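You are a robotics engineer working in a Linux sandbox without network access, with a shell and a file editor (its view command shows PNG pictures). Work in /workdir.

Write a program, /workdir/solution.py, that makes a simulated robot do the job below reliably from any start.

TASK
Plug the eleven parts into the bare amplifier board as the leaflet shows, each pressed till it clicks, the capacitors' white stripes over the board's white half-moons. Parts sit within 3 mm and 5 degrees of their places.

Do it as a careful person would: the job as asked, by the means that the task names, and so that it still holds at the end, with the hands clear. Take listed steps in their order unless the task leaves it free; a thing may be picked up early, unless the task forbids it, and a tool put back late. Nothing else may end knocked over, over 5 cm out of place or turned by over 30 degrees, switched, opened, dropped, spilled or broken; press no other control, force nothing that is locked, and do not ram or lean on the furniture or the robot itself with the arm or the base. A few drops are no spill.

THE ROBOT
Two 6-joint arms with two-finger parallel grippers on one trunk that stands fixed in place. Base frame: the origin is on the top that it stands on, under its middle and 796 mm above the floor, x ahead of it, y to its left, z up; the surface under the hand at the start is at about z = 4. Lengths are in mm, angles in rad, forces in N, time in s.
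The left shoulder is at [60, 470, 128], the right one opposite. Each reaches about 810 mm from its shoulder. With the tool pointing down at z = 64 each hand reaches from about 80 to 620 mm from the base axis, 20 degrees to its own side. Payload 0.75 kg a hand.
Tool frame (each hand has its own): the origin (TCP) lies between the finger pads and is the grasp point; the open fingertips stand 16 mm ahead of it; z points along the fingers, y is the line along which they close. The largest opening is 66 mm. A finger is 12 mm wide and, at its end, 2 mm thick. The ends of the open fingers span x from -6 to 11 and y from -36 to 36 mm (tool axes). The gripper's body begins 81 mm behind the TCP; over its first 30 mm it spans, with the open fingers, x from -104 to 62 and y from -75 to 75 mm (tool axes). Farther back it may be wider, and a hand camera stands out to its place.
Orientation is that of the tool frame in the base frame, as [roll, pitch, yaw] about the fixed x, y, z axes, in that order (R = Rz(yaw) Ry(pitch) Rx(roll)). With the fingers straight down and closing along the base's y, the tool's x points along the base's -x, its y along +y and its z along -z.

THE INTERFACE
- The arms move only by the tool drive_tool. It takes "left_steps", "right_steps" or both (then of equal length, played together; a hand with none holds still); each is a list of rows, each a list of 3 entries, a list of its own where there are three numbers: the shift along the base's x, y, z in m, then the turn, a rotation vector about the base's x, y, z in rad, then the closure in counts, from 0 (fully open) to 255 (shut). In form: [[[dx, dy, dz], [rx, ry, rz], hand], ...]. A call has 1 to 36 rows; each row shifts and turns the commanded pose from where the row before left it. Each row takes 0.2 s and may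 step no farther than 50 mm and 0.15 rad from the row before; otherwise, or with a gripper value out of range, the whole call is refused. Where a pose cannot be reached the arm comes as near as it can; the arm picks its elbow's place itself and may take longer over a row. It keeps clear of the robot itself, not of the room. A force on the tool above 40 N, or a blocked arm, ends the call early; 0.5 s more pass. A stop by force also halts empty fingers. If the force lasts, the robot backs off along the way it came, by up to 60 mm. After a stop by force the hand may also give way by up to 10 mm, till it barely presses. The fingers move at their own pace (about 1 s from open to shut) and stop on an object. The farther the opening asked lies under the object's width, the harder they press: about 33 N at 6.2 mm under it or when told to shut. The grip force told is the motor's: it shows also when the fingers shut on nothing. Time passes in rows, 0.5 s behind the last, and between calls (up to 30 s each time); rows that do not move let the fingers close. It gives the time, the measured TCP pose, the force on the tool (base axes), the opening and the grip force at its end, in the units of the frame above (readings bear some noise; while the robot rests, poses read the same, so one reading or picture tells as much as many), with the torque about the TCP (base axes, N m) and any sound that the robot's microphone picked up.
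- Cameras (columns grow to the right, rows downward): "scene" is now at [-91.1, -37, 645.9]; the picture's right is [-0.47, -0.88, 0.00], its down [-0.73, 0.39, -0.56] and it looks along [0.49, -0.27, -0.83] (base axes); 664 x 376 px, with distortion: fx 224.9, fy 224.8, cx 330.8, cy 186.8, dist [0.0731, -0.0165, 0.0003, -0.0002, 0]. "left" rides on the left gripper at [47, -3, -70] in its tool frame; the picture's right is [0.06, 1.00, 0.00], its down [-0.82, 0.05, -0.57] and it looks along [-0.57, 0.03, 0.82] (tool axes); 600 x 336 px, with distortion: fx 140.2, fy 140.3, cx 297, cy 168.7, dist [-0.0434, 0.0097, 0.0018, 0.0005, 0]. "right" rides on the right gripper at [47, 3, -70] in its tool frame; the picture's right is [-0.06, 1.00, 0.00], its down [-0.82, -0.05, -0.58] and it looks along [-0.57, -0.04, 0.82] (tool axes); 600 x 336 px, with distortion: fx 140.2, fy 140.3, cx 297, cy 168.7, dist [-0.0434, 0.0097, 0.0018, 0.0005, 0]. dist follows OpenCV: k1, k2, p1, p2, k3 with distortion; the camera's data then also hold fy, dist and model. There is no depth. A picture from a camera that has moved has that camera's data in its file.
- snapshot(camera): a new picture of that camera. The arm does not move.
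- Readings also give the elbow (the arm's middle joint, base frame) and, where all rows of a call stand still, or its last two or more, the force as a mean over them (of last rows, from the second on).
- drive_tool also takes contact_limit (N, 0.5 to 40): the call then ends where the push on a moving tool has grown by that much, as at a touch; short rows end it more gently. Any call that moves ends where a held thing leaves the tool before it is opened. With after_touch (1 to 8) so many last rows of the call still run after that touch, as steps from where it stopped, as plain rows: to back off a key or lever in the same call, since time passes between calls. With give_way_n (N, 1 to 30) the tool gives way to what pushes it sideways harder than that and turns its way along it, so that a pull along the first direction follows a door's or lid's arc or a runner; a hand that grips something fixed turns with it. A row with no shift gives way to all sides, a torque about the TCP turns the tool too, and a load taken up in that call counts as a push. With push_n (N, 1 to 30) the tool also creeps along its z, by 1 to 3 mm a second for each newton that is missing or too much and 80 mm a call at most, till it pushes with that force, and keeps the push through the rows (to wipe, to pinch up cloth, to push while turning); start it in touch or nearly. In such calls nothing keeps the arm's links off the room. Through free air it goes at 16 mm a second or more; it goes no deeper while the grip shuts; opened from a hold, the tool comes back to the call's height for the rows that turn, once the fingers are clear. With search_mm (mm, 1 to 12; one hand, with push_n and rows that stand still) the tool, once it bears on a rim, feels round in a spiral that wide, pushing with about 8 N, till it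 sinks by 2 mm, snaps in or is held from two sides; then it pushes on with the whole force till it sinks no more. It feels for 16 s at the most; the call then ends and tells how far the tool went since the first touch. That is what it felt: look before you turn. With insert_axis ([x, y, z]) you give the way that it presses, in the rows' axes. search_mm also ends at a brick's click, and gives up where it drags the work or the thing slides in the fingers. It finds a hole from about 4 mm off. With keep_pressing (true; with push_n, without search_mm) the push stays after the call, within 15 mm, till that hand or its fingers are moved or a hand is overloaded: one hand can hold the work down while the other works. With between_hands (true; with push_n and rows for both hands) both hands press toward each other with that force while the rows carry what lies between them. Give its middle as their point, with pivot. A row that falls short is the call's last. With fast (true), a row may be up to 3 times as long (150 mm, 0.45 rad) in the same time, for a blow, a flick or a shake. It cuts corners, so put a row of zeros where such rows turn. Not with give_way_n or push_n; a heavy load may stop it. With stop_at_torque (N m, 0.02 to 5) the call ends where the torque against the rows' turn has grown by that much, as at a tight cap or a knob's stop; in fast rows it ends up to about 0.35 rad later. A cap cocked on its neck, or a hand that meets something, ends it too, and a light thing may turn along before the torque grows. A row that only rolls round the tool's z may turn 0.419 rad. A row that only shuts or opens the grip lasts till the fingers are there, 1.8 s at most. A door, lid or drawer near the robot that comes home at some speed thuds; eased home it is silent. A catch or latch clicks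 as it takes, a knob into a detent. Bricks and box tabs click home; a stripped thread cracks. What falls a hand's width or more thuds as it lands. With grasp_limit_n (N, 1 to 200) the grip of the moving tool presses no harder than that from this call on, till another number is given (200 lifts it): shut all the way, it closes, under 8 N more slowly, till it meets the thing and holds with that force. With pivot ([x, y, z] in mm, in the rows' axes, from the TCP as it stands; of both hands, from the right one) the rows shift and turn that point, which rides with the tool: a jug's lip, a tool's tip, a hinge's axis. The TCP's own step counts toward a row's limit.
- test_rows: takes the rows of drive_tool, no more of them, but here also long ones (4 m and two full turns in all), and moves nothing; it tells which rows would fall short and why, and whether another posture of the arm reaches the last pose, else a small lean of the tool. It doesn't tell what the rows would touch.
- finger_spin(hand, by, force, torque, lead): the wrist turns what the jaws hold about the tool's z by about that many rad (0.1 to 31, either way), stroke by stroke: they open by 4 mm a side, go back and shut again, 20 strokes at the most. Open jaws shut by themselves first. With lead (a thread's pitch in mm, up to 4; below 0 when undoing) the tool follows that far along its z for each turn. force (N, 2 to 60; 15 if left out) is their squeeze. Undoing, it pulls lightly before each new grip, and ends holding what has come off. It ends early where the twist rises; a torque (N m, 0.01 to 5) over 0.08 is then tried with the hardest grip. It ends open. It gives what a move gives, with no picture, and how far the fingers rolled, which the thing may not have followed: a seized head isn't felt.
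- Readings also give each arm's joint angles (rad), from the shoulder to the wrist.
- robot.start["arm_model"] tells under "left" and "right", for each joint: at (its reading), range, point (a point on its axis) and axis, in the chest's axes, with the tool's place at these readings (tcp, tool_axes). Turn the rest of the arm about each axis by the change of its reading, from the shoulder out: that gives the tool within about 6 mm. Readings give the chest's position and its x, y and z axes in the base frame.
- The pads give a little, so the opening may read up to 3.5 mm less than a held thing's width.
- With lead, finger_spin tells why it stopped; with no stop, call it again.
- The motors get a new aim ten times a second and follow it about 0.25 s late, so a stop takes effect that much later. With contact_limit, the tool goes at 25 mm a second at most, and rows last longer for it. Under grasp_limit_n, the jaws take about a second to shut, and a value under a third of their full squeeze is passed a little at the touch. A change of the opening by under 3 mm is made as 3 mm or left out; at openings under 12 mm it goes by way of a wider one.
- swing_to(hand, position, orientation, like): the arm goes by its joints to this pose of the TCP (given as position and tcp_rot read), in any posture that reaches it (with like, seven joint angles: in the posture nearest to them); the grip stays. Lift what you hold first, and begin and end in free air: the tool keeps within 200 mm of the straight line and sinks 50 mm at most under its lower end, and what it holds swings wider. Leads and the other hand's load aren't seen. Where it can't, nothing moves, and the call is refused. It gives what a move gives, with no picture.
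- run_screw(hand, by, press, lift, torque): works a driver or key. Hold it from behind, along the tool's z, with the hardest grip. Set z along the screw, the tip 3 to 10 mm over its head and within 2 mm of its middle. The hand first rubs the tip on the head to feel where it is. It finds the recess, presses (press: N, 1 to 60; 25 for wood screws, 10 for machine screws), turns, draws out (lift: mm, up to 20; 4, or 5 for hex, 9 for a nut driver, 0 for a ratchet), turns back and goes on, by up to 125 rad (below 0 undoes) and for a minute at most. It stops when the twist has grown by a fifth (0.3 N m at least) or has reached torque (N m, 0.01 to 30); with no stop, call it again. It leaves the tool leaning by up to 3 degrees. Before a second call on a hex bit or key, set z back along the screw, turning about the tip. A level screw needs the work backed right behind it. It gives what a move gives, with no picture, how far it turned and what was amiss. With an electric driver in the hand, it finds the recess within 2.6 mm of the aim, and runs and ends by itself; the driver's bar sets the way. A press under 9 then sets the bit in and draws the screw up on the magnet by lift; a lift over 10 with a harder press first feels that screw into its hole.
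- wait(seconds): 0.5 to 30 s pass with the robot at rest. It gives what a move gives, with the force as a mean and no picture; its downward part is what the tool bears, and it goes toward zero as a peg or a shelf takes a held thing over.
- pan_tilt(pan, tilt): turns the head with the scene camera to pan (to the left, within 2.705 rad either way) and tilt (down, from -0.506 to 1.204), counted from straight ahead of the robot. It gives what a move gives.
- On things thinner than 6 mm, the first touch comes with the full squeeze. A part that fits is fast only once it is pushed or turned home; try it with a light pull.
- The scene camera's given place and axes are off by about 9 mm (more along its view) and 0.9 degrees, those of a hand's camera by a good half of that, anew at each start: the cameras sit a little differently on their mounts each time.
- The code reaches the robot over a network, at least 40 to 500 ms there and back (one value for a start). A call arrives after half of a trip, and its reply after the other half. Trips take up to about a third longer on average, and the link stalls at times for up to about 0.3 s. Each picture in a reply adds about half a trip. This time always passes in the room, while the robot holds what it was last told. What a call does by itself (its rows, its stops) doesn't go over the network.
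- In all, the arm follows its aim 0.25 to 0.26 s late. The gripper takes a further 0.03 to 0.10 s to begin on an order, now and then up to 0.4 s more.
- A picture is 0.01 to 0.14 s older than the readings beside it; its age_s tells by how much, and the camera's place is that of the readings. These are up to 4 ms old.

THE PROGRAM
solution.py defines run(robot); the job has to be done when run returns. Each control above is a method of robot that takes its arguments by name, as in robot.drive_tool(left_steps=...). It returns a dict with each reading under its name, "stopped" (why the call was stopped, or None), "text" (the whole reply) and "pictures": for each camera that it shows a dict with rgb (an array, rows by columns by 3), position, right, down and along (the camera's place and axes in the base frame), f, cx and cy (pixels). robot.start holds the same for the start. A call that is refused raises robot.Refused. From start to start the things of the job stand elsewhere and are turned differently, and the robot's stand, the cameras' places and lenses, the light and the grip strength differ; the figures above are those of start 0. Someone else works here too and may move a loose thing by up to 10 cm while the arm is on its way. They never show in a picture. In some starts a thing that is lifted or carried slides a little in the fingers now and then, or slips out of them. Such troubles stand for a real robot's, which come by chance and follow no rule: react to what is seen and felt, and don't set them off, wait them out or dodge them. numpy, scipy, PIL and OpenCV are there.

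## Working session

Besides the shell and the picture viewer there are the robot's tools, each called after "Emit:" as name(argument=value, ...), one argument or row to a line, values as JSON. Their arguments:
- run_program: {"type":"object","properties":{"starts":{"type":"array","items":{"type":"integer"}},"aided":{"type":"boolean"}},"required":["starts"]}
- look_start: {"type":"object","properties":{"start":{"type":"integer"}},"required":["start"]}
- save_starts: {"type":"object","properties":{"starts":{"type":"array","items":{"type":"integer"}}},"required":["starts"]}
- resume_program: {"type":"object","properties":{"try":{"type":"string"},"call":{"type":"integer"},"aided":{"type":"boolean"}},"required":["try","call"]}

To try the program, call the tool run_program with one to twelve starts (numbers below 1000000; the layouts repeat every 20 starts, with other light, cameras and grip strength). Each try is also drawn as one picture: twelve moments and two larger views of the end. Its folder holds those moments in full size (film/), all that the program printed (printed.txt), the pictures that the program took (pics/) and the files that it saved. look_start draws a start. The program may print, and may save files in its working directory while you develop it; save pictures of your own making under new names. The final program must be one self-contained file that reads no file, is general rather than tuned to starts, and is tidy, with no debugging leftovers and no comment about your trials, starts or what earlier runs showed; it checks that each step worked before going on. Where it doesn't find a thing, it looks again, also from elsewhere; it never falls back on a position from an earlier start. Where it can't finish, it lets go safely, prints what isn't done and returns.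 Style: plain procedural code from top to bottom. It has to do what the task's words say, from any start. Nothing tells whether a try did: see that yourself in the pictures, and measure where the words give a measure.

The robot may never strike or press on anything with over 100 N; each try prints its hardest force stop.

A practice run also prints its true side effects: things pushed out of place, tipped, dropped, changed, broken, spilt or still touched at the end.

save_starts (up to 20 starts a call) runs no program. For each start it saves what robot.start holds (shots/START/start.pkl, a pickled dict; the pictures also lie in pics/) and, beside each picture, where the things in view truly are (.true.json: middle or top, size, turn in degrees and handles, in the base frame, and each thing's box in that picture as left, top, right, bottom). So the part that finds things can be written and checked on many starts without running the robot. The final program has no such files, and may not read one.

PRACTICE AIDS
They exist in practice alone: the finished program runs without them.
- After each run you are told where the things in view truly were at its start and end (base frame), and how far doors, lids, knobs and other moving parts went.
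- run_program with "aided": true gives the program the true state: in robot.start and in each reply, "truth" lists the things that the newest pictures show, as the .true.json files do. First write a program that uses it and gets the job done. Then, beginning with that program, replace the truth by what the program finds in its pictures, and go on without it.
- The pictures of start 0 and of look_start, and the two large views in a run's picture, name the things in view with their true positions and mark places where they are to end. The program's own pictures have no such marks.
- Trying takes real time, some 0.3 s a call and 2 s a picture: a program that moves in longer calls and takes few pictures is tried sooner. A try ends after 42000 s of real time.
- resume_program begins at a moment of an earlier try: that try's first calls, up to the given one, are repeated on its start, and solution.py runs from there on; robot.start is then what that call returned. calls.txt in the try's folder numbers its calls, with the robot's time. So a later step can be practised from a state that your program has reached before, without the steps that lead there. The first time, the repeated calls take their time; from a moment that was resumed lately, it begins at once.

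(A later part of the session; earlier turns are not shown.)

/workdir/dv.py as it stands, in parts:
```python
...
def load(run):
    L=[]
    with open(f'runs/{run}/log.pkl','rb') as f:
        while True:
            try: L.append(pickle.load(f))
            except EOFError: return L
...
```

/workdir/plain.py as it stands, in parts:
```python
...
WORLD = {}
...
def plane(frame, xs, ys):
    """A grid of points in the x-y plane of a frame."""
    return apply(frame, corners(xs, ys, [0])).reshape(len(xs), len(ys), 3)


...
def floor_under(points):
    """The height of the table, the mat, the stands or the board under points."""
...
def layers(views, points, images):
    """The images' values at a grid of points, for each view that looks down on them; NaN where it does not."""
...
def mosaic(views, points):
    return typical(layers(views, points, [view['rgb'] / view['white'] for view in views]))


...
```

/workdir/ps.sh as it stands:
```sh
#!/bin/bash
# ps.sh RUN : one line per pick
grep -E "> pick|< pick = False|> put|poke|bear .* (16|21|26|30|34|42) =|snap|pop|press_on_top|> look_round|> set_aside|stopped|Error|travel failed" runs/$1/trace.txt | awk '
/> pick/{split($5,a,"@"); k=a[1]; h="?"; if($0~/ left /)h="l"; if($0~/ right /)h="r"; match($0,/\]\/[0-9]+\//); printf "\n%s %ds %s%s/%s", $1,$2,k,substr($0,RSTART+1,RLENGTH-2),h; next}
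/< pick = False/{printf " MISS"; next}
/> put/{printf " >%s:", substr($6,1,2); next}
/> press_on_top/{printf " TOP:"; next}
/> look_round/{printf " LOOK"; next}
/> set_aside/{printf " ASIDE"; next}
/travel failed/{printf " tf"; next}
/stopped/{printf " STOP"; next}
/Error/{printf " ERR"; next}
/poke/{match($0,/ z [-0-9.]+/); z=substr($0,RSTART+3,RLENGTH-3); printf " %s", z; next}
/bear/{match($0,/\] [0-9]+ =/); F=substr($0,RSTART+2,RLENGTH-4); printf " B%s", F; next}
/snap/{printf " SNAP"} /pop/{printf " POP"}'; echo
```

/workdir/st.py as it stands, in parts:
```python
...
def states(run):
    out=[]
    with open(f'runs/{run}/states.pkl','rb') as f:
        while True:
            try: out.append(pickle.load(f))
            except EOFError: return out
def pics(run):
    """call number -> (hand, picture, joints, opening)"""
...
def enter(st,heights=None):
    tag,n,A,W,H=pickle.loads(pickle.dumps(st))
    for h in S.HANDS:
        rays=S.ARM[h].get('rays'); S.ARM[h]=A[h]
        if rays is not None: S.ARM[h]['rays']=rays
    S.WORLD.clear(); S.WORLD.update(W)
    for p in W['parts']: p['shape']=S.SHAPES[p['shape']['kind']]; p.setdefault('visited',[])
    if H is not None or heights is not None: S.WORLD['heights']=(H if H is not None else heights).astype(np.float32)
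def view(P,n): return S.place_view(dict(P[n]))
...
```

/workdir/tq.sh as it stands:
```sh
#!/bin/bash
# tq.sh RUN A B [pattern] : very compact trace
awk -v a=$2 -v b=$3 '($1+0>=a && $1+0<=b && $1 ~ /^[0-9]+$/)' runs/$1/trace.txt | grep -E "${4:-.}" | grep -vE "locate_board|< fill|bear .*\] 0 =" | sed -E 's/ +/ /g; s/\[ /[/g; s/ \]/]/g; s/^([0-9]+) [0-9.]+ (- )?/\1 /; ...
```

Emit:
run_program(
  starts=[200,201,202,203,204,205,206,207,208,209,210,211],
  aided=true,
)

```text
start 200: the program ran to its end; ended at 1136 s after 550 calls; force stops 0; side effects: none; picture: runs/023_start200/film.png
truly, at the start (base frame, mm): bare amplifier board in its holder middle [357.0, -105.0, 16.0], turned -90.0 degrees; yellow transformer middle [387.0, 145.0, 25.0], turned -90.0 degrees; tall black striped capacitor middle [387.0, -255.0, 29.0], turned 90.0 degrees; tall black striped capacitor middle [387.0, 45.0, 29.0], turned -90.0 degrees; upright cooling block middle [387.0, -355.0, 27.0], turned -90.0 degrees; copper choke coil middle [387.0, -305.0, 23.0], turned -90.0 degrees; red film capacitor middle [262.0, 68.0, 13.0], turned -25.0 degrees; short blue striped capacitor middle [427.0, 49.0, 11.0], turned 116.0 degrees; orange speaker relay middle [276.0, 145.0, 9.0], turned 88.0 degrees; orange speaker relay middle [327.0, -279.0, 22.0], turned -90.0 degrees; green terminal block middle [327.0, 45.0, 21.0], turned -90.0 degrees; green terminal block middle [327.0, -331.0, 21.0], turned -90.0 degrees; amplifier leaflet middle [513.0, -37.0, 147.0], turned -90.0 degrees; pink slotted parts stand middle [357.0, 95.0, 10.0], turned -90.0 degrees; white slotted parts stand middle [357.0, -305.0, 10.0], turned -90.0 degrees; red test probe middle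 [269.0, -64.0, 6.0], turned 87.0 degrees
truly, at the end (base frame, mm): bare amplifier board in its holder middle [357.0, -105.0, 16.0], turned -90.0 degrees; yellow transformer middle [393.0, -47.0, 34.0], turned -90.0 degrees; tall black striped capacitor middle [393.0, -95.0, 38.0], turned -90.0 degrees; tall black striped capacitor middle [393.0, -134.0, 38.0], turned -90.0 degrees; upright cooling block middle [393.0, -171.0, 36.0], turned 90.0 degrees; copper choke coil middle [357.0, -47.0, 32.0], turned -90.0 degrees; red film capacitor middle [357.0, -96.0, 32.0], turned -90.0 degrees; short blue striped capacitor middle [357.0, -152.0, 33.0], turned -90.0 degrees; orange speaker relay middle [321.0, -84.0, 31.0], turned 90.0 degrees; orange speaker relay middle [321.0, -44.0, 31.0], turned -90.0 degrees; green terminal block middle [321.0, -169.0, 30.0], turned 90.0 degrees; green terminal block middle [321.0, -125.0, 30.0], turned -90.0 degrees; black test lead middle [238.0, -358.0, 3.0]; blue test lead middle [265.0, -363.0, 3.0]; soldering iron cord middle [273.0, 403.0, 9.0]; blue rag middle [329.0, 380.0, 15.0], its own corners [[360.0, 442.0, 1.0], [445.0, 324.0, 21.0], [342.0, 355.0, 38.0], [226.0, 486.0, 4.0]], 27% lying open
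truly, parts that move: multimeter range dial turns from -120 (shut) to 80 (open) degrees: 0 at the start, 0 to 0 on the way, 0 at the end; multimeter needle turns from -3 (shut) to 96 (open) degrees: -0 at the start, -0 to -0 on the way, -0 at the end; desoldering pump plunger slides from 0 (shut) to 85 (open) mm: -0 at the start, -0 to -0 on the way, -0 at the end
fast 11 1135

start 201: the program ran to its end; ended at 1081 s after 454 calls; force stops 1, the hardest at 42 N; side effects: none; picture: runs/023_start201/film.png
truly, at the start (base frame, mm): bare amplifier board in its holder middle [357.0, -105.0, 16.0], turned -90.0 degrees; yellow transformer middle [387.0, 145.0, 25.0], turned -90.0 degrees; tall black striped capacitor middle [386.0, -257.0, 29.0], turned 87.0 degrees; tall black striped capacitor middle [387.0, 45.0, 29.0], turned -90.0 degrees; upright cooling block middle [382.0, -357.0, 27.0], turned -93.0 degrees; copper choke coil middle [384.0, -307.0, 23.0], turned -93.0 degrees; red film capacitor middle [327.0, 95.0, 23.0], turned -90.0 degrees; short blue striped capacitor middle [295.0, 11.0, 11.0], turned 90.0 degrees; orange speaker relay middle [327.0, 145.0, 22.0], turned -90.0 degrees; orange speaker relay middle [325.0, -279.0, 22.0], turned -93.0 degrees; green terminal block middle [327.0, 45.0, 21.0], turned -90.0 degrees; green terminal block middle [323.0, -330.0, 21.0], turned -93.0 degrees; amplifier leaflet middle [513.0, -37.0, 147.0], turned -90.0 degrees; pink slotted parts stand middle [357.0, 95.0, 10.0], turned -90.0 degrees; red test probe middle [269.0, -64.0, 6.0], turned 87.0 degrees; black test probe middle [233.0, -49.0, 6.0], turned 91.0 degrees
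truly, at the end (base frame, mm): bare amplifier board in its holder middle [357.0, -105.0, 16.0], turned -90.0 degrees; yellow transformer middle [393.0, -47.0, 34.0], turned -90.0 degrees; tall black striped capacitor middle [393.0, -134.0, 38.0], turned -90.0 degrees; tall black striped capacitor middle [393.0, -95.0, 38.0], turned -90.0 degrees; upright cooling block middle [393.0, -171.0, 36.0], turned 90.0 degrees; copper choke coil middle [357.0, -47.0, 32.0], turned 90.0 degrees; red film capacitor middle [357.0, -96.0, 32.0], turned -90.0 degrees; short blue striped capacitor middle [357.0, -152.0, 33.0], turned -90.0 degrees; orange speaker relay middle [321.0, -83.0, 31.0], turned -90.0 degrees; orange speaker relay middle [321.0, -43.0, 31.0], turned -90.0 degrees; green terminal block middle [321.0, -169.0, 30.0], turned 90.0 degrees; green terminal block middle [321.0, -125.0, 30.0], turned -90.0 degrees; black test lead middle [238.0, -358.0, 3.0]; blue test lead middle [265.0, -363.0, 3.0]; soldering iron cord middle [273.0, 403.0, 9.0]; blue rag middle [329.0, 380.0, 15.0], its own corners [[360.0, 442.0, 1.0], [445.0, 324.0, 21.0], [342.0, 355.0, 38.0], [226.0, 486.0, 4.0]], 27% lying open
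truly, parts that move: multimeter range dial turns from -120 (shut) to 80 (open) degrees: 0 at the start, 0 to 0 on the way, 0 at the end
fast 11 1080

start 202: the program ran to its end; ended at 1025 s after 515 calls; force stops 1, the hardest at 42 N; side effects: none; picture: runs/023_start202/film.png
truly, at the start (base frame, mm): bare amplifier board in its holder middle [357.0, -105.0, 16.0], turned -90.0 degrees; yellow transformer middle [387.0, 145.0, 25.0], turned -90.0 degrees; tall black striped capacitor middle [387.0, -255.0, 29.0], turned 90.0 degrees; tall black striped capacitor middle [282.0, 85.0, 12.0], turned -125.0 degrees; upright cooling block middle [387.0, -355.0, 27.0], turned -90.0 degrees; copper choke coil middle [387.0, -305.0, 23.0], turned -90.0 degrees; red film capacitor middle [327.0, 95.0, 23.0], turned -90.0 degrees; short blue striped capacitor middle [387.0, 95.0, 24.0], turned 90.0 degrees; orange speaker relay middle [327.0, 145.0, 22.0], turned -90.0 degrees; orange speaker relay middle [327.0, -279.0, 22.0], turned -90.0 degrees; green terminal block middle [327.0, 45.0, 21.0], turned -90.0 degrees; green terminal block middle [327.0, -331.0, 21.0], turned -90.0 degrees; pink slotted parts stand middle [357.0, 95.0, 10.0], turned -90.0 degrees; amplifier leaflet middle [513.0, -37.0, 147.0], turned -90.0 degrees; red test probe middle [269.0, -64.0, 6.0], turned 87.0 degrees; black test probe middle [233.0, -49.0, 6.0], turned 91.0 degrees
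truly, at the end (base frame, mm): bare amplifier board in its holder middle [357.0, -105.0, 16.0], turned -90.0 degrees; yellow transformer middle [393.0, -47.0, 34.0], turned -89.0 degrees; tall black striped capacitor middle [393.0, -96.0, 38.0], turned -90.0 degrees; tall black striped capacitor middle [393.0, -134.0, 38.0], turned -90.0 degrees; upright cooling block middle [393.0, -171.0, 36.0], turned 90.0 degrees; copper choke coil middle [357.0, -47.0, 32.0], turned -90.0 degrees; red film capacitor middle [357.0, -95.0, 32.0], turned -90.0 degrees; short blue striped capacitor middle [357.0, -152.0, 33.0], turned -90.0 degrees; orange speaker relay middle [321.0, -83.0, 31.0], turned -90.0 degrees; orange speaker relay middle [321.0, -44.0, 31.0], turned -90.0 degrees; green terminal block middle [321.0, -169.0, 30.0], turned 90.0 degrees; green terminal block middle [321.0, -125.0, 30.0], turned -90.0 degrees; black test lead middle [238.0, -358.0, 3.0]; blue test lead middle [265.0, -363.0, 3.0]; soldering iron cord middle [273.0, 403.0, 9.0]; blue rag middle [329.0, 380.0, 15.0], its own corners [[360.0, 442.0, 1.0], [445.0, 324.0, 21.0], [342.0, 355.0, 38.0], [226.0, 486.0, 4.0]], 27% lying open
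truly, parts that move: multimeter range dial turns from -120 (shut) to 80 (open) degrees: 0 at the start, 0 to 0 on the way, 0 at the end; desoldering pump plunger slides from 0 (shut) to 85 (open) mm: -0 at the start, -0 to -0 on the way, -0 at the end
fast 11 1024

start 203: the program ran to its end; ended at 993 s after 489 calls; force stops 0; side effects: none; picture: runs/023_start203/film.png
truly, at the start (base frame, mm): bare amplifier board in its holder middle [357.0, -205.0, 16.0], turned -90.0 degrees; yellow transformer middle [387.0, 45.0, 25.0], turned -90.0 degrees; tall black striped capacitor middle [380.0, -350.0, 29.0], turned 89.0 degrees; tall black striped capacitor middle [387.0, -55.0, 29.0], turned -90.0 degrees; upright cooling block middle [379.0, -450.0, 27.0], turned -91.0 degrees; copper choke coil middle [379.0, -400.0, 23.0], turned -91.0 degrees; red film capacitor middle [269.0, 32.0, 13.0], turned -99.0 degrees; short blue striped capacitor middle [239.0, -8.0, 7.0], turned 82.0 degrees; orange speaker relay middle [327.0, 45.0, 22.0], turned -90.0 degrees; orange speaker relay middle [320.0, -373.0, 22.0], turned -91.0 degrees; green terminal block middle [327.0, -55.0, 21.0], turned -90.0 degrees; green terminal block middle [319.0, -425.0, 21.0], turned -91.0 degrees; pink slotted parts stand middle [357.0, -5.0, 10.0], turned -90.0 degrees; white slotted parts stand middle [349.0, -400.0, 10.0], turned -91.0 degrees; blue test lead middle [265.0, -463.0, 3.0]; black test lead middle [238.0, -458.0, 3.0]
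truly, at the end (base frame, mm): bare amplifier board in its holder middle [356.0, -206.0, 16.0], turned -90.0 degrees; yellow transformer middle [392.0, -147.0, 34.0], turned -89.0 degrees; tall black striped capacitor middle [392.0, -196.0, 38.0], turned -90.0 degrees; tall black striped capacitor middle [393.0, -234.0, 38.0], turned -90.0 degrees; upright cooling block middle [393.0, -271.0, 36.0], turned 90.0 degrees; copper choke coil middle [356.0, -148.0, 32.0], turned -89.0 degrees; red film capacitor middle [356.0, -196.0, 32.0], turned 90.0 degrees; short blue striped capacitor middle [357.0, -252.0, 33.0], turned -90.0 degrees; orange speaker relay middle [320.0, -184.0, 31.0], turned -90.0 degrees; orange speaker relay middle [320.0, -144.0, 32.0], turned -90.0 degrees; green terminal block middle [321.0, -270.0, 30.0], turned -90.0 degrees; green terminal block middle [321.0, -226.0, 30.0], turned -90.0 degrees; soldering iron cord middle [273.0, 303.0, 9.0]; black test lead middle [238.0, -458.0, 3.0]; blue rag middle [329.0, 280.0, 15.0], its own corners [[360.0, 342.0, 1.0], [445.0, 224.0, 21.0], [342.0, 255.0, 38.0], [226.0, 386.0, 4.0]], 27% lying open; blue test lead middle [265.0, -463.0, 3.0]
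truly, parts that move: multimeter range dial turns from -120 (shut) to 80 (open) degrees: 0 at the start, 0 to 0 on the way, 0 at the end
fast 11 992

start 204: the program ran to its end; ended at 1352 s after 584 calls; force stops 0; side effects: none; picture: runs/023_start204/film.png
truly, at the start (base frame, mm): bare amplifier board in its holder middle [357.0, -105.0, 16.0], turned -90.0 degrees; yellow transformer middle [274.0, 27.0, 12.0], turned -105.0 degrees; tall black striped capacitor middle [389.0, -260.0, 29.0], turned 90.0 degrees; tall black striped capacitor middle [387.0, 45.0, 29.0], turned -90.0 degrees; upright cooling block middle [390.0, -360.0, 27.0], turned -90.0 degrees; copper choke coil middle [390.0, -310.0, 23.0], turned -90.0 degrees; red film capacitor middle [332.0, 5.0, 10.0], turned -103.0 degrees; short blue striped capacitor middle [385.0, 11.0, 10.0], turned -101.0 degrees; orange speaker relay middle [327.0, 145.0, 22.0], turned -90.0 degrees; orange speaker relay middle [329.0, -284.0, 22.0], turned -90.0 degrees; green terminal block middle [286.0, 71.0, 10.0], turned 95.0 degrees; green terminal block middle [330.0, -336.0, 21.0], turned -90.0 degrees; red test probe middle [269.0, -64.0, 6.0], turned 87.0 degrees; black test probe middle [233.0, -49.0, 6.0], turned 91.0 degrees; pink slotted parts stand middle [357.0, 95.0, 10.0], turned -90.0 degrees; amplifier leaflet middle [513.0, -37.0, 147.0], turned -90.0 degrees
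truly, at the end (base frame, mm): bare amplifier board in its holder middle [356.0, -105.0, 16.0], turned -90.0 degrees; yellow transformer middle [392.0, -47.0, 34.0], turned -90.0 degrees; tall black striped capacitor middle [392.0, -133.0, 38.0], turned -90.0 degrees; tall black striped capacitor middle [392.0, -96.0, 38.0], turned -90.0 degrees; upright cooling block middle [392.0, -171.0, 36.0], turned 90.0 degrees; copper choke coil middle [356.0, -47.0, 32.0], turned 90.0 degrees; red film capacitor middle [356.0, -96.0, 32.0], turned 90.0 degrees; short blue striped capacitor middle [356.0, -152.0, 33.0], turned -90.0 degrees; orange speaker relay middle [320.0, -83.0, 31.0], turned -90.0 degrees; orange speaker relay middle [320.0, -44.0, 31.0], turned -90.0 degrees; green terminal block middle [320.0, -169.0, 30.0], turned 90.0 degrees; green terminal block middle [320.0, -125.0, 30.0], turned -90.0 degrees; black test lead middle [238.0, -358.0, 3.0]; blue test lead middle [265.0, -363.0, 3.0]; soldering iron cord middle [273.0, 403.0, 9.0]; blue rag middle [329.0, 380.0, 15.0], its own corners [[360.0, 442.0, 1.0], [445.0, 324.0, 21.0], [342.0, 355.0, 38.0], [226.0, 486.0, 4.0]], 27% lying open
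truly, parts that move: multimeter range dial turns from -120 (shut) to 80 (open) degrees: 0 at the start, 0 to 0 on the way, 0 at the end; desoldering pump plunger slides from 0 (shut) to 85 (open) mm: -0 at the start, -0 to -0 on the way, -0 at the end
fast 11 1351

start 205: the program ran to its end; ended at 1098 s after 464 calls; force stops 0; side effects: none; picture: runs/023_start205/film.png
truly, at the start (base frame, mm): bare amplifier board in its holder middle [357.0, -105.0, 16.0], turned -90.0 degrees; yellow transformer middle [387.0, 145.0, 25.0], turned -90.0 degrees; tall black striped capacitor middle [387.0, -255.0, 29.0], turned 90.0 degrees; tall black striped capacitor middle [245.0, 53.0, 9.0], turned 0.0 degrees; upright cooling block middle [387.0, -355.0, 27.0], turned -90.0 degrees; copper choke coil middle [387.0, -305.0, 23.0], turned -90.0 degrees; red film capacitor middle [327.0, 95.0, 23.0], turned -90.0 degrees; short blue striped capacitor middle [388.0, 11.0, 10.0], turned -97.0 degrees; orange speaker relay middle [327.0, 145.0, 22.0], turned -90.0 degrees; orange speaker relay middle [327.0, -279.0, 22.0], turned -90.0 degrees; green terminal block middle [327.0, 45.0, 21.0], turned -90.0 degrees; green terminal block middle [327.0, -331.0, 21.0], turned -90.0 degrees; pink slotted parts stand middle [357.0, 95.0, 10.0], turned -90.0 degrees; amplifier leaflet middle [513.0, -37.0, 147.0], turned -90.0 degrees; red test probe middle [269.0, -64.0, 6.0], turned 87.0 degrees; black test probe middle [233.0, -49.0, 6.0], turned 91.0 degrees
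truly, at the end (base frame, mm): bare amplifier board in its holder middle [356.0, -105.0, 16.0], turned -90.0 degrees; yellow transformer middle [392.0, -47.0, 34.0], turned -90.0 degrees; tall black striped capacitor middle [392.0, -95.0, 38.0], turned -90.0 degrees; tall black striped capacitor middle [392.0, -134.0, 38.0], turned -90.0 degrees; upright cooling block middle [393.0, -171.0, 36.0], turned 90.0 degrees; copper choke coil middle [356.0, -47.0, 32.0], turned 90.0 degrees; red film capacitor middle [356.0, -95.0, 32.0], turned 90.0 degrees; short blue striped capacitor middle [357.0, -152.0, 33.0], turned -90.0 degrees; orange speaker relay middle [320.0, -83.0, 31.0], turned -90.0 degrees; orange speaker relay middle [320.0, -44.0, 31.0], turned -90.0 degrees; green terminal block middle [321.0, -169.0, 30.0], turned 90.0 degrees; green terminal block middle [321.0, -125.0, 30.0], turned -90.0 degrees; black test lead middle [238.0, -358.0, 3.0]; blue test lead middle [265.0, -363.0, 3.0]; soldering iron cord middle [273.0, 403.0, 9.0]; blue rag middle [329.0, 380.0, 15.0], its own corners [[360.0, 442.0, 1.0], [445.0, 324.0, 21.0], [342.0, 355.0, 38.0], [226.0, 486.0, 4.0]], 27% lying open
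truly, parts that move: multimeter range dial turns from -120 (shut) to 80 (open) degrees: 0 at the start, 0 to 0 on the way, 0 at the end; desoldering pump plunger slides from 0 (shut) to 85 (open) mm: -0 at the start, -0 to -0 on the way, -0 at the end
fast 11 1097

start 206: the program ran to its end; ended at 1062 s after 512 calls; force stops 1, the hardest at 41 N; side effects: none; picture: runs/023_start206/film.png
truly, at the start (base frame, mm): bare amplifier board in its holder middle [357.0, -105.0, 16.0], turned -90.0 degrees; yellow transformer middle [387.0, 145.0, 25.0], turned -90.0 degrees; tall black striped capacitor middle [387.0, -255.0, 29.0], turned 90.0 degrees; tall black striped capacitor middle [387.0, 45.0, 29.0], turned -90.0 degrees; upright cooling block middle [387.0, -355.0, 27.0], turned -90.0 degrees; copper choke coil middle [387.0, -305.0, 23.0], turned -90.0 degrees; red film capacitor middle [279.0, 67.0, 8.0], turned 179.0 degrees; short blue striped capacitor middle [387.0, 95.0, 24.0], turned 90.0 degrees; orange speaker relay middle [327.0, 145.0, 22.0], turned -90.0 degrees; orange speaker relay middle [327.0, -279.0, 22.0], turned -90.0 degrees; green terminal block middle [327.0, 45.0, 21.0], turned -90.0 degrees; green terminal block middle [327.0, -331.0, 21.0], turned -90.0 degrees; white slotted parts stand middle [357.0, -305.0, 10.0], turned -90.0 degrees; solder spool middle [471.0, -295.0, 26.0], turned -65.0 degrees; amplifier leaflet middle [513.0, -37.0, 147.0], turned -90.0 degrees; red test probe middle [269.0, -64.0, 6.0], turned 87.0 degrees
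truly, at the end (base frame, mm): bare amplifier board in its holder middle [357.0, -105.0, 16.0], turned -90.0 degrees; yellow transformer middle [393.0, -47.0, 34.0], turned -90.0 degrees; tall black striped capacitor middle [393.0, -96.0, 38.0], turned -90.0 degrees; tall black striped capacitor middle [393.0, -134.0, 38.0], turned -90.0 degrees; upright cooling block middle [393.0, -171.0, 36.0], turned 90.0 degrees; copper choke coil middle [357.0, -47.0, 32.0], turned 90.0 degrees; red film capacitor middle [357.0, -96.0, 32.0], turned 90.0 degrees; short blue striped capacitor middle [357.0, -152.0, 33.0], turned -90.0 degrees; orange speaker relay middle [321.0, -83.0, 31.0], turned -90.0 degrees; orange speaker relay middle [321.0, -44.0, 31.0], turned -90.0 degrees; green terminal block middle [321.0, -169.0, 30.0], turned 89.0 degrees; green terminal block middle [321.0, -125.0, 30.0], turned -90.0 degrees; black test lead middle [238.0, -358.0, 3.0]; blue test lead middle [265.0, -363.0, 3.0]; soldering iron cord middle [273.0, 403.0, 9.0]; blue rag middle [329.0, 380.0, 15.0], its own corners [[360.0, 442.0, 1.0], [445.0, 324.0, 21.0], [342.0, 355.0, 38.0], [226.0, 486.0, 4.0]], 27% lying open
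truly, parts that move: multimeter range dial turns from -120 (shut) to 80 (open) degrees: 0 at the start, 0 to 0 on the way, 0 at the end; desoldering pump plunger slides from 0 (shut) to 85 (open) mm: -0 at the start, -0 to -0 on the way, -0 at the end
fast 11 1061

start 207: the program ran to its end; ended at 1171 s after 560 calls; force stops 0; side effects: none; picture: runs/023_start207/film.png
truly, at the start (base frame, mm): bare amplifier board in its holder middle [357.0, -155.0, 16.0], turned -90.0 degrees; yellow transformer middle [387.0, 95.0, 25.0], turned -90.0 degrees; tall black striped capacitor middle [380.0, -298.0, 29.0], turned 96.0 degrees; tall black striped capacitor middle [387.0, -5.0, 29.0], turned -90.0 degrees; upright cooling block middle [390.0, -397.0, 27.0], turned -84.0 degrees; copper choke coil middle [385.0, -347.0, 23.0], turned -84.0 degrees; red film capacitor middle [427.0, -13.0, 12.0], turned -90.0 degrees; short blue striped capacitor middle [243.0, 29.0, 7.0], turned 108.0 degrees; orange speaker relay middle [327.0, 64.0, 22.0], turned -83.0 degrees; orange speaker relay middle [323.0, -327.0, 22.0], turned -84.0 degrees; green terminal block middle [327.0, -5.0, 21.0], turned -90.0 degrees; green terminal block middle [328.0, -379.0, 21.0], turned -84.0 degrees; pink slotted parts stand middle [357.0, 45.0, 10.0], turned -90.0 degrees; amplifier leaflet middle [513.0, -87.0, 147.0], turned -90.0 degrees; cream power strip middle [409.0, 203.0, 17.0], turned -147.0 degrees; red test probe middle [269.0, -114.0, 6.0], turned 87.0 degrees
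truly, at the end (base frame, mm): bare amplifier board in its holder middle [357.0, -155.0, 16.0], turned -90.0 degrees; yellow transformer middle [393.0, -97.0, 34.0], turned -90.0 degrees; tall black striped capacitor middle [393.0, -146.0, 38.0], turned -90.0 degrees; tall black striped capacitor middle [393.0, -184.0, 37.0], turned -90.0 degrees; upright cooling block middle [393.0, -221.0, 36.0], turned 90.0 degrees; copper choke coil middle [357.0, -97.0, 32.0], turned -89.0 degrees; red film capacitor middle [357.0, -146.0, 32.0], turned -90.0 degrees; short blue striped capacitor middle [357.0, -202.0, 33.0], turned -90.0 degrees; orange speaker relay middle [321.0, -134.0, 31.0], turned -90.0 degrees; orange speaker relay middle [321.0, -94.0, 31.0], turned -90.0 degrees; green terminal block middle [321.0, -219.0, 30.0], turned -90.0 degrees; green terminal block middle [321.0, -175.0, 30.0], turned -90.0 degrees; soldering iron cord middle [273.0, 353.0, 9.0]; black test lead middle [238.0, -408.0, 3.0]; blue test lead middle [265.0, -413.0, 3.0]; blue rag middle [329.0, 330.0, 15.0], its own corners [[360.0, 392.0, 1.0], [445.0, 274.0, 21.0], [342.0, 305.0, 38.0], [226.0, 436.0, 4.0]], 27% lying open
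truly, parts that move: multimeter range dial turns from -120 (shut) to 80 (open) degrees: 0 at the start, 0 to 0 on the way, 0 at the end; multimeter needle turns from -3 (shut) to 96 (open) degrees: -0 at the start, -0 to -0 on the way, -0 at the end; desoldering pump plunger slides from 0 (shut) to 85 (open) mm: -0 at the start, -0 to -0 on the way, -0 at the end
fast 11 1171

start 208: the program ran to its end; ended at 1203 s after 518 calls; force stops 0; side effects: none; picture: runs/023_start208/film.png
truly, at the start (base frame, mm): bare amplifier board in its holder middle [357.0, -205.0, 16.0], turned -90.0 degrees; yellow transformer middle [387.0, 45.0, 25.0], turned -90.0 degrees; tall black striped capacitor middle [386.0, -352.0, 29.0], turned 90.0 degrees; tall black striped capacitor middle [387.0, -55.0, 29.0], turned -90.0 degrees; upright cooling block middle [387.0, -452.0, 27.0], turned -90.0 degrees; copper choke coil middle [387.0, -402.0, 23.0], turned -90.0 degrees; red film capacitor middle [283.0, 55.0, 9.0], turned -92.0 degrees; short blue striped capacitor middle [239.0, 18.0, 7.0], turned 147.0 degrees; orange speaker relay middle [328.0, -19.0, 22.0], turned 90.0 degrees; orange speaker relay middle [326.0, -377.0, 22.0], turned -90.0 degrees; green terminal block middle [296.0, -89.0, 10.0], turned -18.0 degrees; green terminal block middle [327.0, -429.0, 21.0], turned -90.0 degrees; pink slotted parts stand middle [357.0, -5.0, 10.0], turned -90.0 degrees; white slotted parts stand middle [357.0, -403.0, 10.0], turned -90.0 degrees; solder spool middle [471.0, -395.0, 26.0], turned -65.0 degrees; black test probe middle [233.0, -149.0, 6.0], turned 91.0 degrees
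truly, at the end (base frame, mm): bare amplifier board in its holder middle [357.0, -205.0, 16.0], turned -90.0 degrees; yellow transformer middle [393.0, -147.0, 34.0], turned -91.0 degrees; tall black striped capacitor middle [393.0, -234.0, 38.0], turned -90.0 degrees; tall black striped capacitor middle [393.0, -196.0, 38.0], turned -90.0 degrees; upright cooling block middle [393.0, -271.0, 36.0], turned 90.0 degrees; copper choke coil middle [357.0, -147.0, 32.0], turned -90.0 degrees; red film capacitor middle [357.0, -196.0, 32.0], turned 90.0 degrees; short blue striped capacitor middle [357.0, -252.0, 33.0], turned -90.0 degrees; orange speaker relay middle [321.0, -144.0, 31.0], turned 90.0 degrees; orange speaker relay middle [321.0, -184.0, 31.0], turned -90.0 degrees; green terminal block middle [321.0, -269.0, 30.0], turned 90.0 degrees; green terminal block middle [321.0, -225.0, 30.0], turned -91.0 degrees; soldering iron cord middle [273.0, 303.0, 9.0]; black test lead middle [238.0, -458.0, 3.0]; blue test lead middle [265.0, -463.0, 3.0]; blue rag middle [329.0, 280.0, 15.0], its own corners [[360.0, 342.0, 1.0], [445.0, 224.0, 21.0], [342.0, 255.0, 38.0], [226.0, 386.0, 4.0]], 27% lying open
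truly, parts that move: multimeter range dial turns from -120 (shut) to 80 (open) degrees: 0 at the start, 0 to 0 on the way, 0 at the end; desoldering pump plunger slides from 0 (shut) to 85 (open) mm: -0 at the start, -0 to -0 on the way, -0 at the end
fast 11 1202

start 209: the program ran to its end; ended at 1600 s after 721 calls; force stops 0; side effects: none; picture: runs/023_start209/film.png
truly, at the start (base frame, mm): bare amplifier board in its holder middle [357.0, -105.0, 16.0], turned -90.0 degrees; yellow transformer middle [387.0, 145.0, 25.0], turned -90.0 degrees; tall black striped capacitor middle [387.0, -255.0, 29.0], turned 90.0 degrees; tall black striped capacitor middle [387.0, 45.0, 29.0], turned -90.0 degrees; upright cooling block middle [387.0, -355.0, 27.0], turned -90.0 degrees; copper choke coil middle [387.0, -305.0, 23.0], turned -90.0 degrees; red film capacitor middle [327.0, 95.0, 23.0], turned -90.0 degrees; short blue striped capacitor middle [363.0, 10.0, 11.0], turned -7.0 degrees; orange speaker relay middle [272.0, 65.0, 8.0], turned -179.0 degrees; orange speaker relay middle [327.0, -279.0, 22.0], turned -90.0 degrees; green terminal block middle [283.0, 123.0, 9.0], turned -90.0 degrees; green terminal block middle [327.0, -331.0, 21.0], turned -90.0 degrees; pink slotted parts stand middle [357.0, 95.0, 10.0], turned -90.0 degrees; black test probe middle [233.0, -49.0, 6.0], turned 91.0 degrees; amplifier leaflet middle [513.0, -37.0, 147.0], turned -90.0 degrees; red test probe middle [269.0, -64.0, 6.0], turned 87.0 degrees
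truly, at the end (base frame, mm): bare amplifier board in its holder middle [357.0, -105.0, 16.0], turned -90.0 degrees; yellow transformer middle [393.0, -47.0, 34.0], turned 90.0 degrees; tall black striped capacitor middle [393.0, -96.0, 38.0], turned -90.0 degrees; tall black striped capacitor middle [393.0, -134.0, 38.0], turned -90.0 degrees; upright cooling block middle [393.0, -171.0, 36.0], turned 90.0 degrees; copper choke coil middle [357.0, -47.0, 32.0], turned -90.0 degrees; red film capacitor middle [357.0, -96.0, 32.0], turned 90.0 degrees; short blue striped capacitor middle [357.0, -152.0, 33.0], turned -90.0 degrees; orange speaker relay middle [101.0, 120.0, 8.0], turned 50.0 degrees; orange speaker relay middle [321.0, -44.0, 31.0], turned -90.0 degrees; green terminal block middle [321.0, -169.0, 30.0], turned 90.0 degrees; green terminal block middle [321.0, -125.0, 30.0], turned -90.0 degrees; black test lead middle [238.0, -358.0, 3.0]; blue test lead middle [265.0, -363.0, 3.0]; soldering iron cord middle [273.0, 403.0, 9.0]; blue rag middle [329.0, 380.0, 15.0], its own corners [[360.0, 442.0, 1.0], [445.0, 324.0, 21.0], [342.0, 355.0, 38.0], [226.0, 486.0, 4.0]], 27% lying open
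truly, parts that move: multimeter range dial turns from -120 (shut) to 80 (open) degrees: 0 at the start, 0 to 0 on the way, 0 at the end; multimeter needle turns from -3 (shut) to 96 (open) degrees: -0 at the start, -0 to -0 on the way, -0 at the end; desoldering pump plunger slides from 0 (shut) to 85 (open) mm: -0 at the start, -0 to -0 on the way, -0 at the end
Not done. Not plugged in: relay
fast 10 1599

start 210: the program ran to its end; ended at 1603 s after 670 calls; force stops 0; side effects: none; picture: runs/023_start210/film.png
truly, at the start (base frame, mm): bare amplifier board in its holder middle [357.0, -105.0, 16.0], turned -90.0 degrees; yellow transformer middle [387.0, 145.0, 25.0], turned -90.0 degrees; tall black striped capacitor middle [387.0, -255.0, 29.0], turned 90.0 degrees; tall black striped capacitor middle [387.0, 45.0, 29.0], turned -90.0 degrees; upright cooling block middle [387.0, -355.0, 27.0], turned -90.0 degrees; copper choke coil middle [387.0, -305.0, 23.0], turned -90.0 degrees; red film capacitor middle [281.0, 89.0, 9.0], turned -113.0 degrees; short blue striped capacitor middle [420.0, 12.0, 11.0], turned -3.0 degrees; orange speaker relay middle [327.0, 145.0, 22.0], turned -90.0 degrees; orange speaker relay middle [327.0, -279.0, 22.0], turned -90.0 degrees; green terminal block middle [327.0, 45.0, 21.0], turned -90.0 degrees; green terminal block middle [327.0, -331.0, 21.0], turned -90.0 degrees; pink slotted parts stand middle [357.0, 95.0, 10.0], turned -90.0 degrees; white slotted parts stand middle [357.0, -305.0, 10.0], turned -90.0 degrees; amplifier leaflet middle [513.0, -37.0, 147.0], turned -90.0 degrees; solder spool middle [471.0, -295.0, 26.0], turned -65.0 degrees
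truly, at the end (base frame, mm): bare amplifier board in its holder middle [360.0, -112.0, 16.0], turned -92.0 degrees; yellow transformer middle [398.0, -55.0, 34.0], turned -91.0 degrees; tall black striped capacitor middle [396.0, -104.0, 38.0], turned -92.0 degrees; tall black striped capacitor middle [395.0, -141.0, 38.0], turned -92.0 degrees; upright cooling block middle [394.0, -179.0, 36.0], turned 88.0 degrees; copper choke coil middle [362.0, -54.0, 32.0], turned -91.0 degrees; red film capacitor middle [360.0, -103.0, 32.0], turned 88.0 degrees; short blue striped capacitor middle [358.0, -159.0, 33.0], turned -92.0 degrees; orange speaker relay middle [325.0, -89.0, 31.0], turned -92.0 degrees; orange speaker relay middle [326.0, -50.0, 31.0], turned -92.0 degrees; green terminal block middle [322.0, -175.0, 30.0], turned 88.0 degrees; green terminal block middle [323.0, -131.0, 30.0], turned -92.0 degrees; black test lead middle [238.0, -358.0, 3.0]; blue test lead middle [265.0, -363.0, 3.0]; soldering iron cord middle [273.0, 404.0, 10.0]; blue rag middle [329.0, 380.0, 15.0], its own corners [[360.0, 442.0, 1.0], [445.0, 324.0, 21.0], [342.0, 355.0, 38.0], [226.0, 486.0, 4.0]], 27% lying open
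truly, parts that move: multimeter range dial turns from -120 (shut) to 80 (open) degrees: 0 at the start, 0 to 0 on the way, 0 at the end; multimeter needle turns from -3 (shut) to 96 (open) degrees: -0 at the start, -0 to -0 on the way, -0 at the end
fast 11 1602

start 211: the program ran to its end; ended at 1400 s after 574 calls; force stops 0; side effects: none; picture: runs/023_start211/film.png
truly, at the start (base frame, mm): bare amplifier board in its holder middle [359.0, -96.0, 16.0], turned -92.0 degrees; yellow transformer middle [387.0, 145.0, 25.0], turned -90.0 degrees; tall black striped capacitor middle [387.0, -255.0, 29.0], turned 90.0 degrees; tall black striped capacitor middle [227.0, 71.0, 9.0], turned 164.0 degrees; upright cooling block middle [387.0, -355.0, 27.0], turned -90.0 degrees; copper choke coil middle [387.0, -305.0, 23.0], turned -90.0 degrees; red film capacitor middle [327.0, 95.0, 23.0], turned -90.0 degrees; short blue striped capacitor middle [429.0, 76.0, 11.0], turned -80.0 degrees; orange speaker relay middle [259.0, 105.0, 8.0], turned -22.0 degrees; orange speaker relay middle [327.0, -279.0, 22.0], turned -90.0 degrees; green terminal block middle [327.0, 45.0, 21.0], turned -90.0 degrees; green terminal block middle [327.0, -331.0, 21.0], turned -90.0 degrees; pink slotted parts stand middle [357.0, 95.0, 10.0], turned -90.0 degrees; white slotted parts stand middle [357.0, -305.0, 10.0], turned -90.0 degrees; amplifier leaflet middle [513.0, -37.0, 147.0], turned -90.0 degrees; solder spool middle [471.0, -295.0, 26.0], turned -65.0 degrees
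truly, at the end (base frame, mm): bare amplifier board in its holder middle [359.0, -97.0, 16.0], turned -92.0 degrees; yellow transformer middle [397.0, -40.0, 34.0], turned -92.0 degrees; tall black striped capacitor middle [395.0, -89.0, 38.0], turned -92.0 degrees; tall black striped capacitor middle [394.0, -126.0, 38.0], turned -92.0 degrees; upright cooling block middle [392.0, -164.0, 36.0], turned 87.0 degrees; copper choke coil middle [361.0, -39.0, 32.0], turned -93.0 degrees; red film capacitor middle [359.0, -86.0, 32.0], turned 88.0 degrees; short blue striped capacitor middle [357.0, -143.0, 33.0], turned -92.0 degrees; orange speaker relay middle [324.0, -74.0, 31.0], turned -92.0 degrees; orange speaker relay middle [325.0, -34.0, 31.0], turned -92.0 degrees; green terminal block middle [320.0, -159.0, 30.0], turned -93.0 degrees; green terminal block middle [322.0, -115.0, 30.0], turned -92.0 degrees; black test lead middle [238.0, -358.0, 3.0]; blue test lead middle [265.0, -363.0, 3.0]; soldering iron cord middle [273.0, 403.0, 9.0]; blue rag middle [329.0, 380.0, 15.0], its own corners [[360.0, 442.0, 1.0], [445.0, 324.0, 21.0], [342.0, 355.0, 38.0], [226.0, 486.0, 4.0]], 27% lying open
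truly, parts that move: multimeter range dial turns from -120 (shut) to 80 (open) degrees: 0 at the start, 0 to 0 on the way, 0 at the end; multimeter needle turns from -3 (shut) to 96 (open) degrees: -0 at the start, -0 to -0 on the way, -0 at the end; desoldering pump plunger slides from 0 (shut) to 85 (open) mm: -0 at the start, -0 to -0 on the way, -0 at the end
fast 11 1399
```

```bash
cd /workdir; ./ps.sh 023_start209 | cut -c1-150; grep -n "left the tool\|thud\|!!" runs/023_start209/trace.txt | grep -v snap | cut -c1-200; for s in 200 201 202 203 204 205 206 207 208 210 211; do echo $s $(./ps.sh 023_start$s | grep -E "MISS|ASIDE|LOOK|STOP|POP|ERR|tf" | cut -c1-120 | tr '\n' ';'); done
```

```text
78 181s termi/0/r >bo: 5.6 1.2 B16 SNAP B21
105 238s termi/107/l >ta:
132 303s termi/89/r >sl: 4.8 0.2
155 354s termi/0/r >bo: 7.6 1.4 B16 SNAP B21
185 413s relay/0/r >bo: 5.5 5.2 B16 SNAP B21
212 470s relay/89/l >ta:
237 528s relay/89/r MISS LOOK LOOK LOOK
358 813s film/0/r >bo: 5.3 5.0 SNAP
385 882s choke/0/r >bo: 5.9 0.9 B16 SNAP B21
420 953s blue/90/r >gr:
450 1047s blue/90/r >sl: 6.1 1.6
474 1090s blue/0/r >bo: 5.3 5.4 B16 B21 B21 SNAP B26
502 1140s coole/0/r >bo: 5.8 1.2 SNAP B16
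524 1183s trans/0/l >bo: 6.2 5.3 5.4 5.2 0.1 B16 SNAP B21
558 1264s tall/0/r >bo: 5.2 5.6 3.8 B16 SNAP B21
588 1330s tall/0/r >bo: 5.5 5.8 3.3 B16 SNAP B21 LOOK LOOK LOOK
200
201 96 245s termi/0/r >bo: 5.1 1.1 B16 B16 B21 B26 STOP B30 TOP: SNAP B16;
202 281 537s blue/1/r >bo: 5.0 5.5 5.3 5.4 4.9 6.6 5.1 5.6 >bo: 5.7 5.2 B16 B21 B26 B26 STOP B30 TOP: B16 B21 SNAP B26;
203
204
205
206 462 975s tall/0/r >bo: 4.7 5.0 B16 B21 B26 STOP B30 TOP: B16 SNAP B21;
207 379 822s blue/1/r MISS;
208
210 221 534s film/90/r >sl: >sl: >sl: 4.9 -0.0 LOOK;310 747s choke/0/r >bo: 5.8 1.1 SNAP B16 LOOK;398 958s blue/87/l MISS LOOK;
211 175 427s relay/89/r >sl: >sl: >sl: 5.1 0.1 LOOK;
```

```bash
cd /workdir; ./tq.sh 023_start209 212 262 | cut -c1-190 | head -60; cat > v8.py <<'EOF'
import pickle,sys
run,a,b,word=sys.argv[1],int(sys.argv[2]),int(sys.argv[3]),sys.argv[4]
f=open(f'runs/{run}/log.pkl','rb'); i=0; last=None
while True:
    try: n,k,o=pickle.load(f)
    except EOFError: break
    i+=1
    if a<=i<=b and o.get('truth'):
        tr=o['truth']; th=tr if isinstance(tr,list) else tr['things']
        c=str([(t['centre'],t['yaw'],t['tilt']) for t in th if word in t['name']])
        if c!=last: print(i,n,round(o.get('clock',0)),c,[ (h,o[h+'_position'],o[h+'_opening']) for h in ('left','right') if h+'_steps' in k or k.get('hand')==h],o.get('heard'))
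        last=c
EOF
python v8.py 023_start209 222 300 relay | cut -c1-220
```

```text
212 < put 
212 > fill 3
212 plan relay@T[268.5 62 7.1]/89/142 3 = plan(3.99 left w19) 
212 > pick relay@T[268.5 62 7.1]/89/142 left T[-15.4 0 12.4]/89/0 19.00
215 open 30.00 op 30.0
217 refit True [-0.1 0.3 0.1] [0.1 0.6 0]TR d[-0.6 -0.9 0.4] yaw -71 (-179) tilt 90/90 g2.86 m0.37
219 refit True [-0.1 -0.3 0.1] [0.3 0.4 0.3]TR d[-0.5 -0.6 0.3] yaw -65 (-179) tilt 90/89 g2.35 m0.59
220 miss [-0.5 -0.3 -0.2]
221 open 0 op 17.8
222 < pick 
223 grip [-0.1 0 -0.1] [0 0 0] op 17.8 g3.21 m0.51 TR d[-0.6 0 0.3] yaw -22 (-180) tilt 90/89
223 > put left tableT[175.6 103.1 7]/90/-45
226 grip view [4] = None [-0.3 0 -0.2] [0 0 0] op 17.8 g3.64 m0.47 TR d[-0.9 -1.3 0.3] yaw 19 (45) tilt 91/90
228 miss [0.3 0.9 0.5]
230 open 30.00 op 30.0
231 < put 
237 inspect relay@T[175.3 104.2 7.2]/89/6 = None relay@T[175.3 104.2 7.2]/89/6 merit 1.44
237 plan relay@T[175.3 104.2 7.2]/89/6 3 = plan(2.80 right w19) 
237 > pick relay@T[175.3 104.2 7.2]/89/6 right T[-14.3 0 17.6]/135/0 19.00
239 open 35.00 op 35.1
241 refit False [0 0 0] [0 0 0]TR d[-82.9 22.4 0.3] yaw -46 (50) tilt 90/89 g-3.10 m2.98
242 < pick = False 
253 inspect relay@None = None relay@None merit -2.37
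253 > look_round
257 tb 110 [0.6 0.1 0] [0 0 -0.2]
222 drive_tool 495 [([271.0, 67.0, 27.0], -180.0, 90), ([321.0, -44.0, 31.0], -90.0, 0)] [('left', [269.5, 70.3, 39.2], 17.8)] None
224 drive_tool 500 [([184.0, 94.0, 38.0], 45.0, 91), ([321.0, -44.0, 31.0], -90.0, 0)] [('left', [186.5, 87.3, 50.3], 17.8)] None
225 swing_to 501 [([183.0, 95.0, 38.0], 45.0, 91), ([321.0, -44.0, 31.0], -90.0, 0)] [('left', [185.9, 88.3, 50.2], 17.8)] None
227 drive_tool 503 [([184.0, 96.0, 15.0], 45.0, 91), ([321.0, -44.0, 31.0], -90.0, 0)] [('left', [186.4, 89.1, 27.9], 17.8)] None
228 drive_tool 506 [([184.0, 96.0, 8.0], 45.0, 91), ([321.0, -44.0, 31.0], -90.0, 0)] [('left', [186.4, 89.4, 20.4], 17.8)] None
229 drive_tool 508 [([184.0, 97.0, 8.0], 45.0, 91), ([321.0, -44.0, 31.0], -90.0, 0)] [('left', [186.4, 89.6, 20.5], 17.8)] None
230 drive_tool 509 [([184.0, 97.0, 8.0], 45.0, 90), ([321.0, -44.0, 31.0], -90.0, 0)] [('left', [186.3, 89.9, 20.6], 30.0)] None
240 drive_tool 542 [([101.0, 120.0, 8.0], 50.0, 90), ([321.0, -44.0, 31.0], -90.0, 0)] [('right', [186.5, 94.5, 44.4], 35.1)] None
```

```bash
cd /workdir; cat > v9.py <<'EOF'
from st import *
R='023_start209'
ss=states(R); P=pics(R)
ts=[s for s in ss if s[0]=='take_stock']; print([s[1] for s in ts])
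lr=[s for s in ss if s[0]=='look_round']; print([s[1] for s in lr])
ims=[]
for a,s in zip(lr[:2],ts[1:3]):
    enter(s); views=[view(P,n) for n in P if a[1]<n<=s[1]]
    pts=S.plane(S.WORLD['bench'],np.arange(-340,100,1.0),np.arange(-400,401,1.0)); pts[...,2]=S.floor_under(pts)+4
    m=S.mosaic(views,pts); im=np.clip(m*220,0,255).astype(np.uint8).copy()
    cnt=np.isfinite(S.layers(views,pts,[v['rgb'][...,0].astype(np.float32) for v in views])).sum(0)
    im[120,:]=(255,0,0); im[40,:]=(0,0,255)
    c=cv2.applyColorMap((np.minimum(cnt,6)*40).astype(np.uint8),cv2.COLORMAP_JET)[...,::-1]
    ims.append(np.hstack([im[::-1,::-1],cv2.resize(c[::-1,::-1],(400,440))]))
cv2.imwrite('v1.png',np.vstack(ims)[...,::-1])
EOF
python v9.py
```

```text
[73, 288, 323, 358, 649, 684, 718]
[253, 288, 323, 615, 649, 684]
```

View /workdir/v1.png

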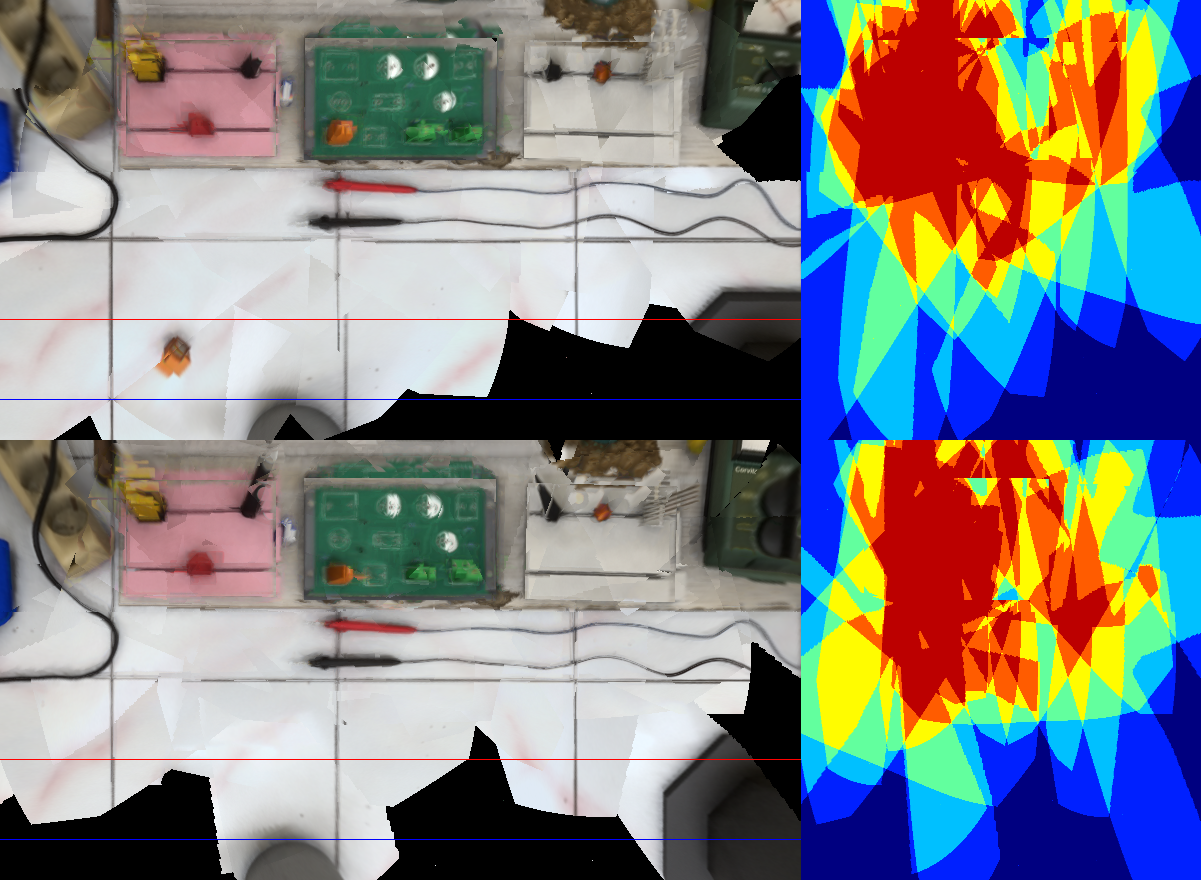

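```bash
cd /workdir; grep -n -A22 "^def attitude" src/30_see.py; grep -n -A16 "^def standpoint" src/30_see.py | tail -17; cat > v10.py <<'EOF'
import pickle,sys,glob,numpy as np
# jumps of loose things while no hand is near
for d in sorted(glob.glob('runs/0[12]*_start*')):
    try: f=open(d+'/log.pkl','rb')
    except OSError: continue
    i=0; last={}; 
    while True:
        try: n,k,o=pickle.load(f)
        except Exception: break
        i+=1
        if not o.get('truth') or 'left_position' not in o: continue
        tr=o['truth']; th=tr if isinstance(tr,list) else tr['things']
        now={}
        for t in th: now.setdefault(t['name'],[]).append(np.array(t['centre']))
        hands=[np.array(o[h+'_position']) for h in ('left','right')]; shut=[o[h+'_finger_force']>5 for h in ('left','right')]
        for name,cs in now.items():
            if name in last and len(last[name][0])==len(cs):
                for c in cs:
                    dist=[np.linalg.norm(c-p) for p in last[name][0]]; p=last[name][0][int(np.argmin(dist))]
                    if 8<min(dist)<125 and not any(shut) and not last[name][1] and i-last[name][2]<3 and abs(c[2]-p[2])<3 and min(np.linalg.norm(h-c) for h in hands)>25: print(d[5:],i,name[:22],p,c,round(min(dist)))
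            last[name]=(cs,any(shut),i)
EOF
python v10.py
```

```text
321:def attitude(yaw, pitch=0.0, roll=0.0):
322-    return turn('z', yaw) @ turn('y', pitch) @ turn('x', roll) @ DOWN
323-
324-
325-def solve_arms(sightings, rough):
326-    """Fits the board's pose and both arms' errors to the pictures of the board."""
327-    def board(unknowns):
328-        x, y, z, yaw = unknowns[:4] * BOARD_ERRORS
329-        return rough @ pose((x, y, z), (0, 0, yaw))
330-
331-    def errors(unknowns, hand):
332-        return unknowns[4:].reshape(2, -1)[HANDS.index(hand)] * ARM_ERRORS
333-
334-    def residuals(unknowns):
335-        misfits = [unknowns]
336-        for view, camera, whiten in sightings:
337-            hand = view['hand']
338-            expected = tool_pose(hand, view['joints'], errors(unknowns, hand)) @ ARM[hand]['eye']
339-            misfits.append(whiten @ twist(inverse(board(unknowns) @ camera) @ expected))
340-        return np.concatenate(misfits)
341-
342-    values = fit(residuals, np.zeros(4 + 2 * len(ARM_ERRORS)), 4)
343-    WORLD['board'] = WORLD['bench'] = board(values)
349:def standpoint(hand, point, bearing, nearest, drop, room=25.0):
350-    """The nearest pose with this attitude from which a hand sees a point, or None."""
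351-    heights, points = widened(height_map(), 10), hand_points(hand)
352-    for distance in np.arange(nearest, nearest + 260, 15):
353-        goal = aimed(hand, point, distance, bearing, drop)
354-        if reachable(joints_for(hand, goal), 0.05) and headroom(heights, goal, points) > room:
355-            return goal
356-    return None
357-
358-
359-def calibrate_hand(hand, sightings, rough):
360-    """Calibrates one camera on its fingers and one arm on the board. Gives the pictures, or None."""
361-    views = []
362-    for x, y in ((190, 130), (160, 60), (170, 220)):
363-        if travel(hand, shift(x, y * SIDE[hand], 140) @ attitude(0, 35)):
364-            for opening in (26, WIDEST):
365-                set_opening(hand, opening)Traceback (most recent call last):
  File "/workdir/v10.py", line 14, in <module>
    for t in th: now.setdefault(t['name'],[]).append(np.array(t['centre']))
                                                              ~^^^^^^^^^^
KeyError: 'centre'
```

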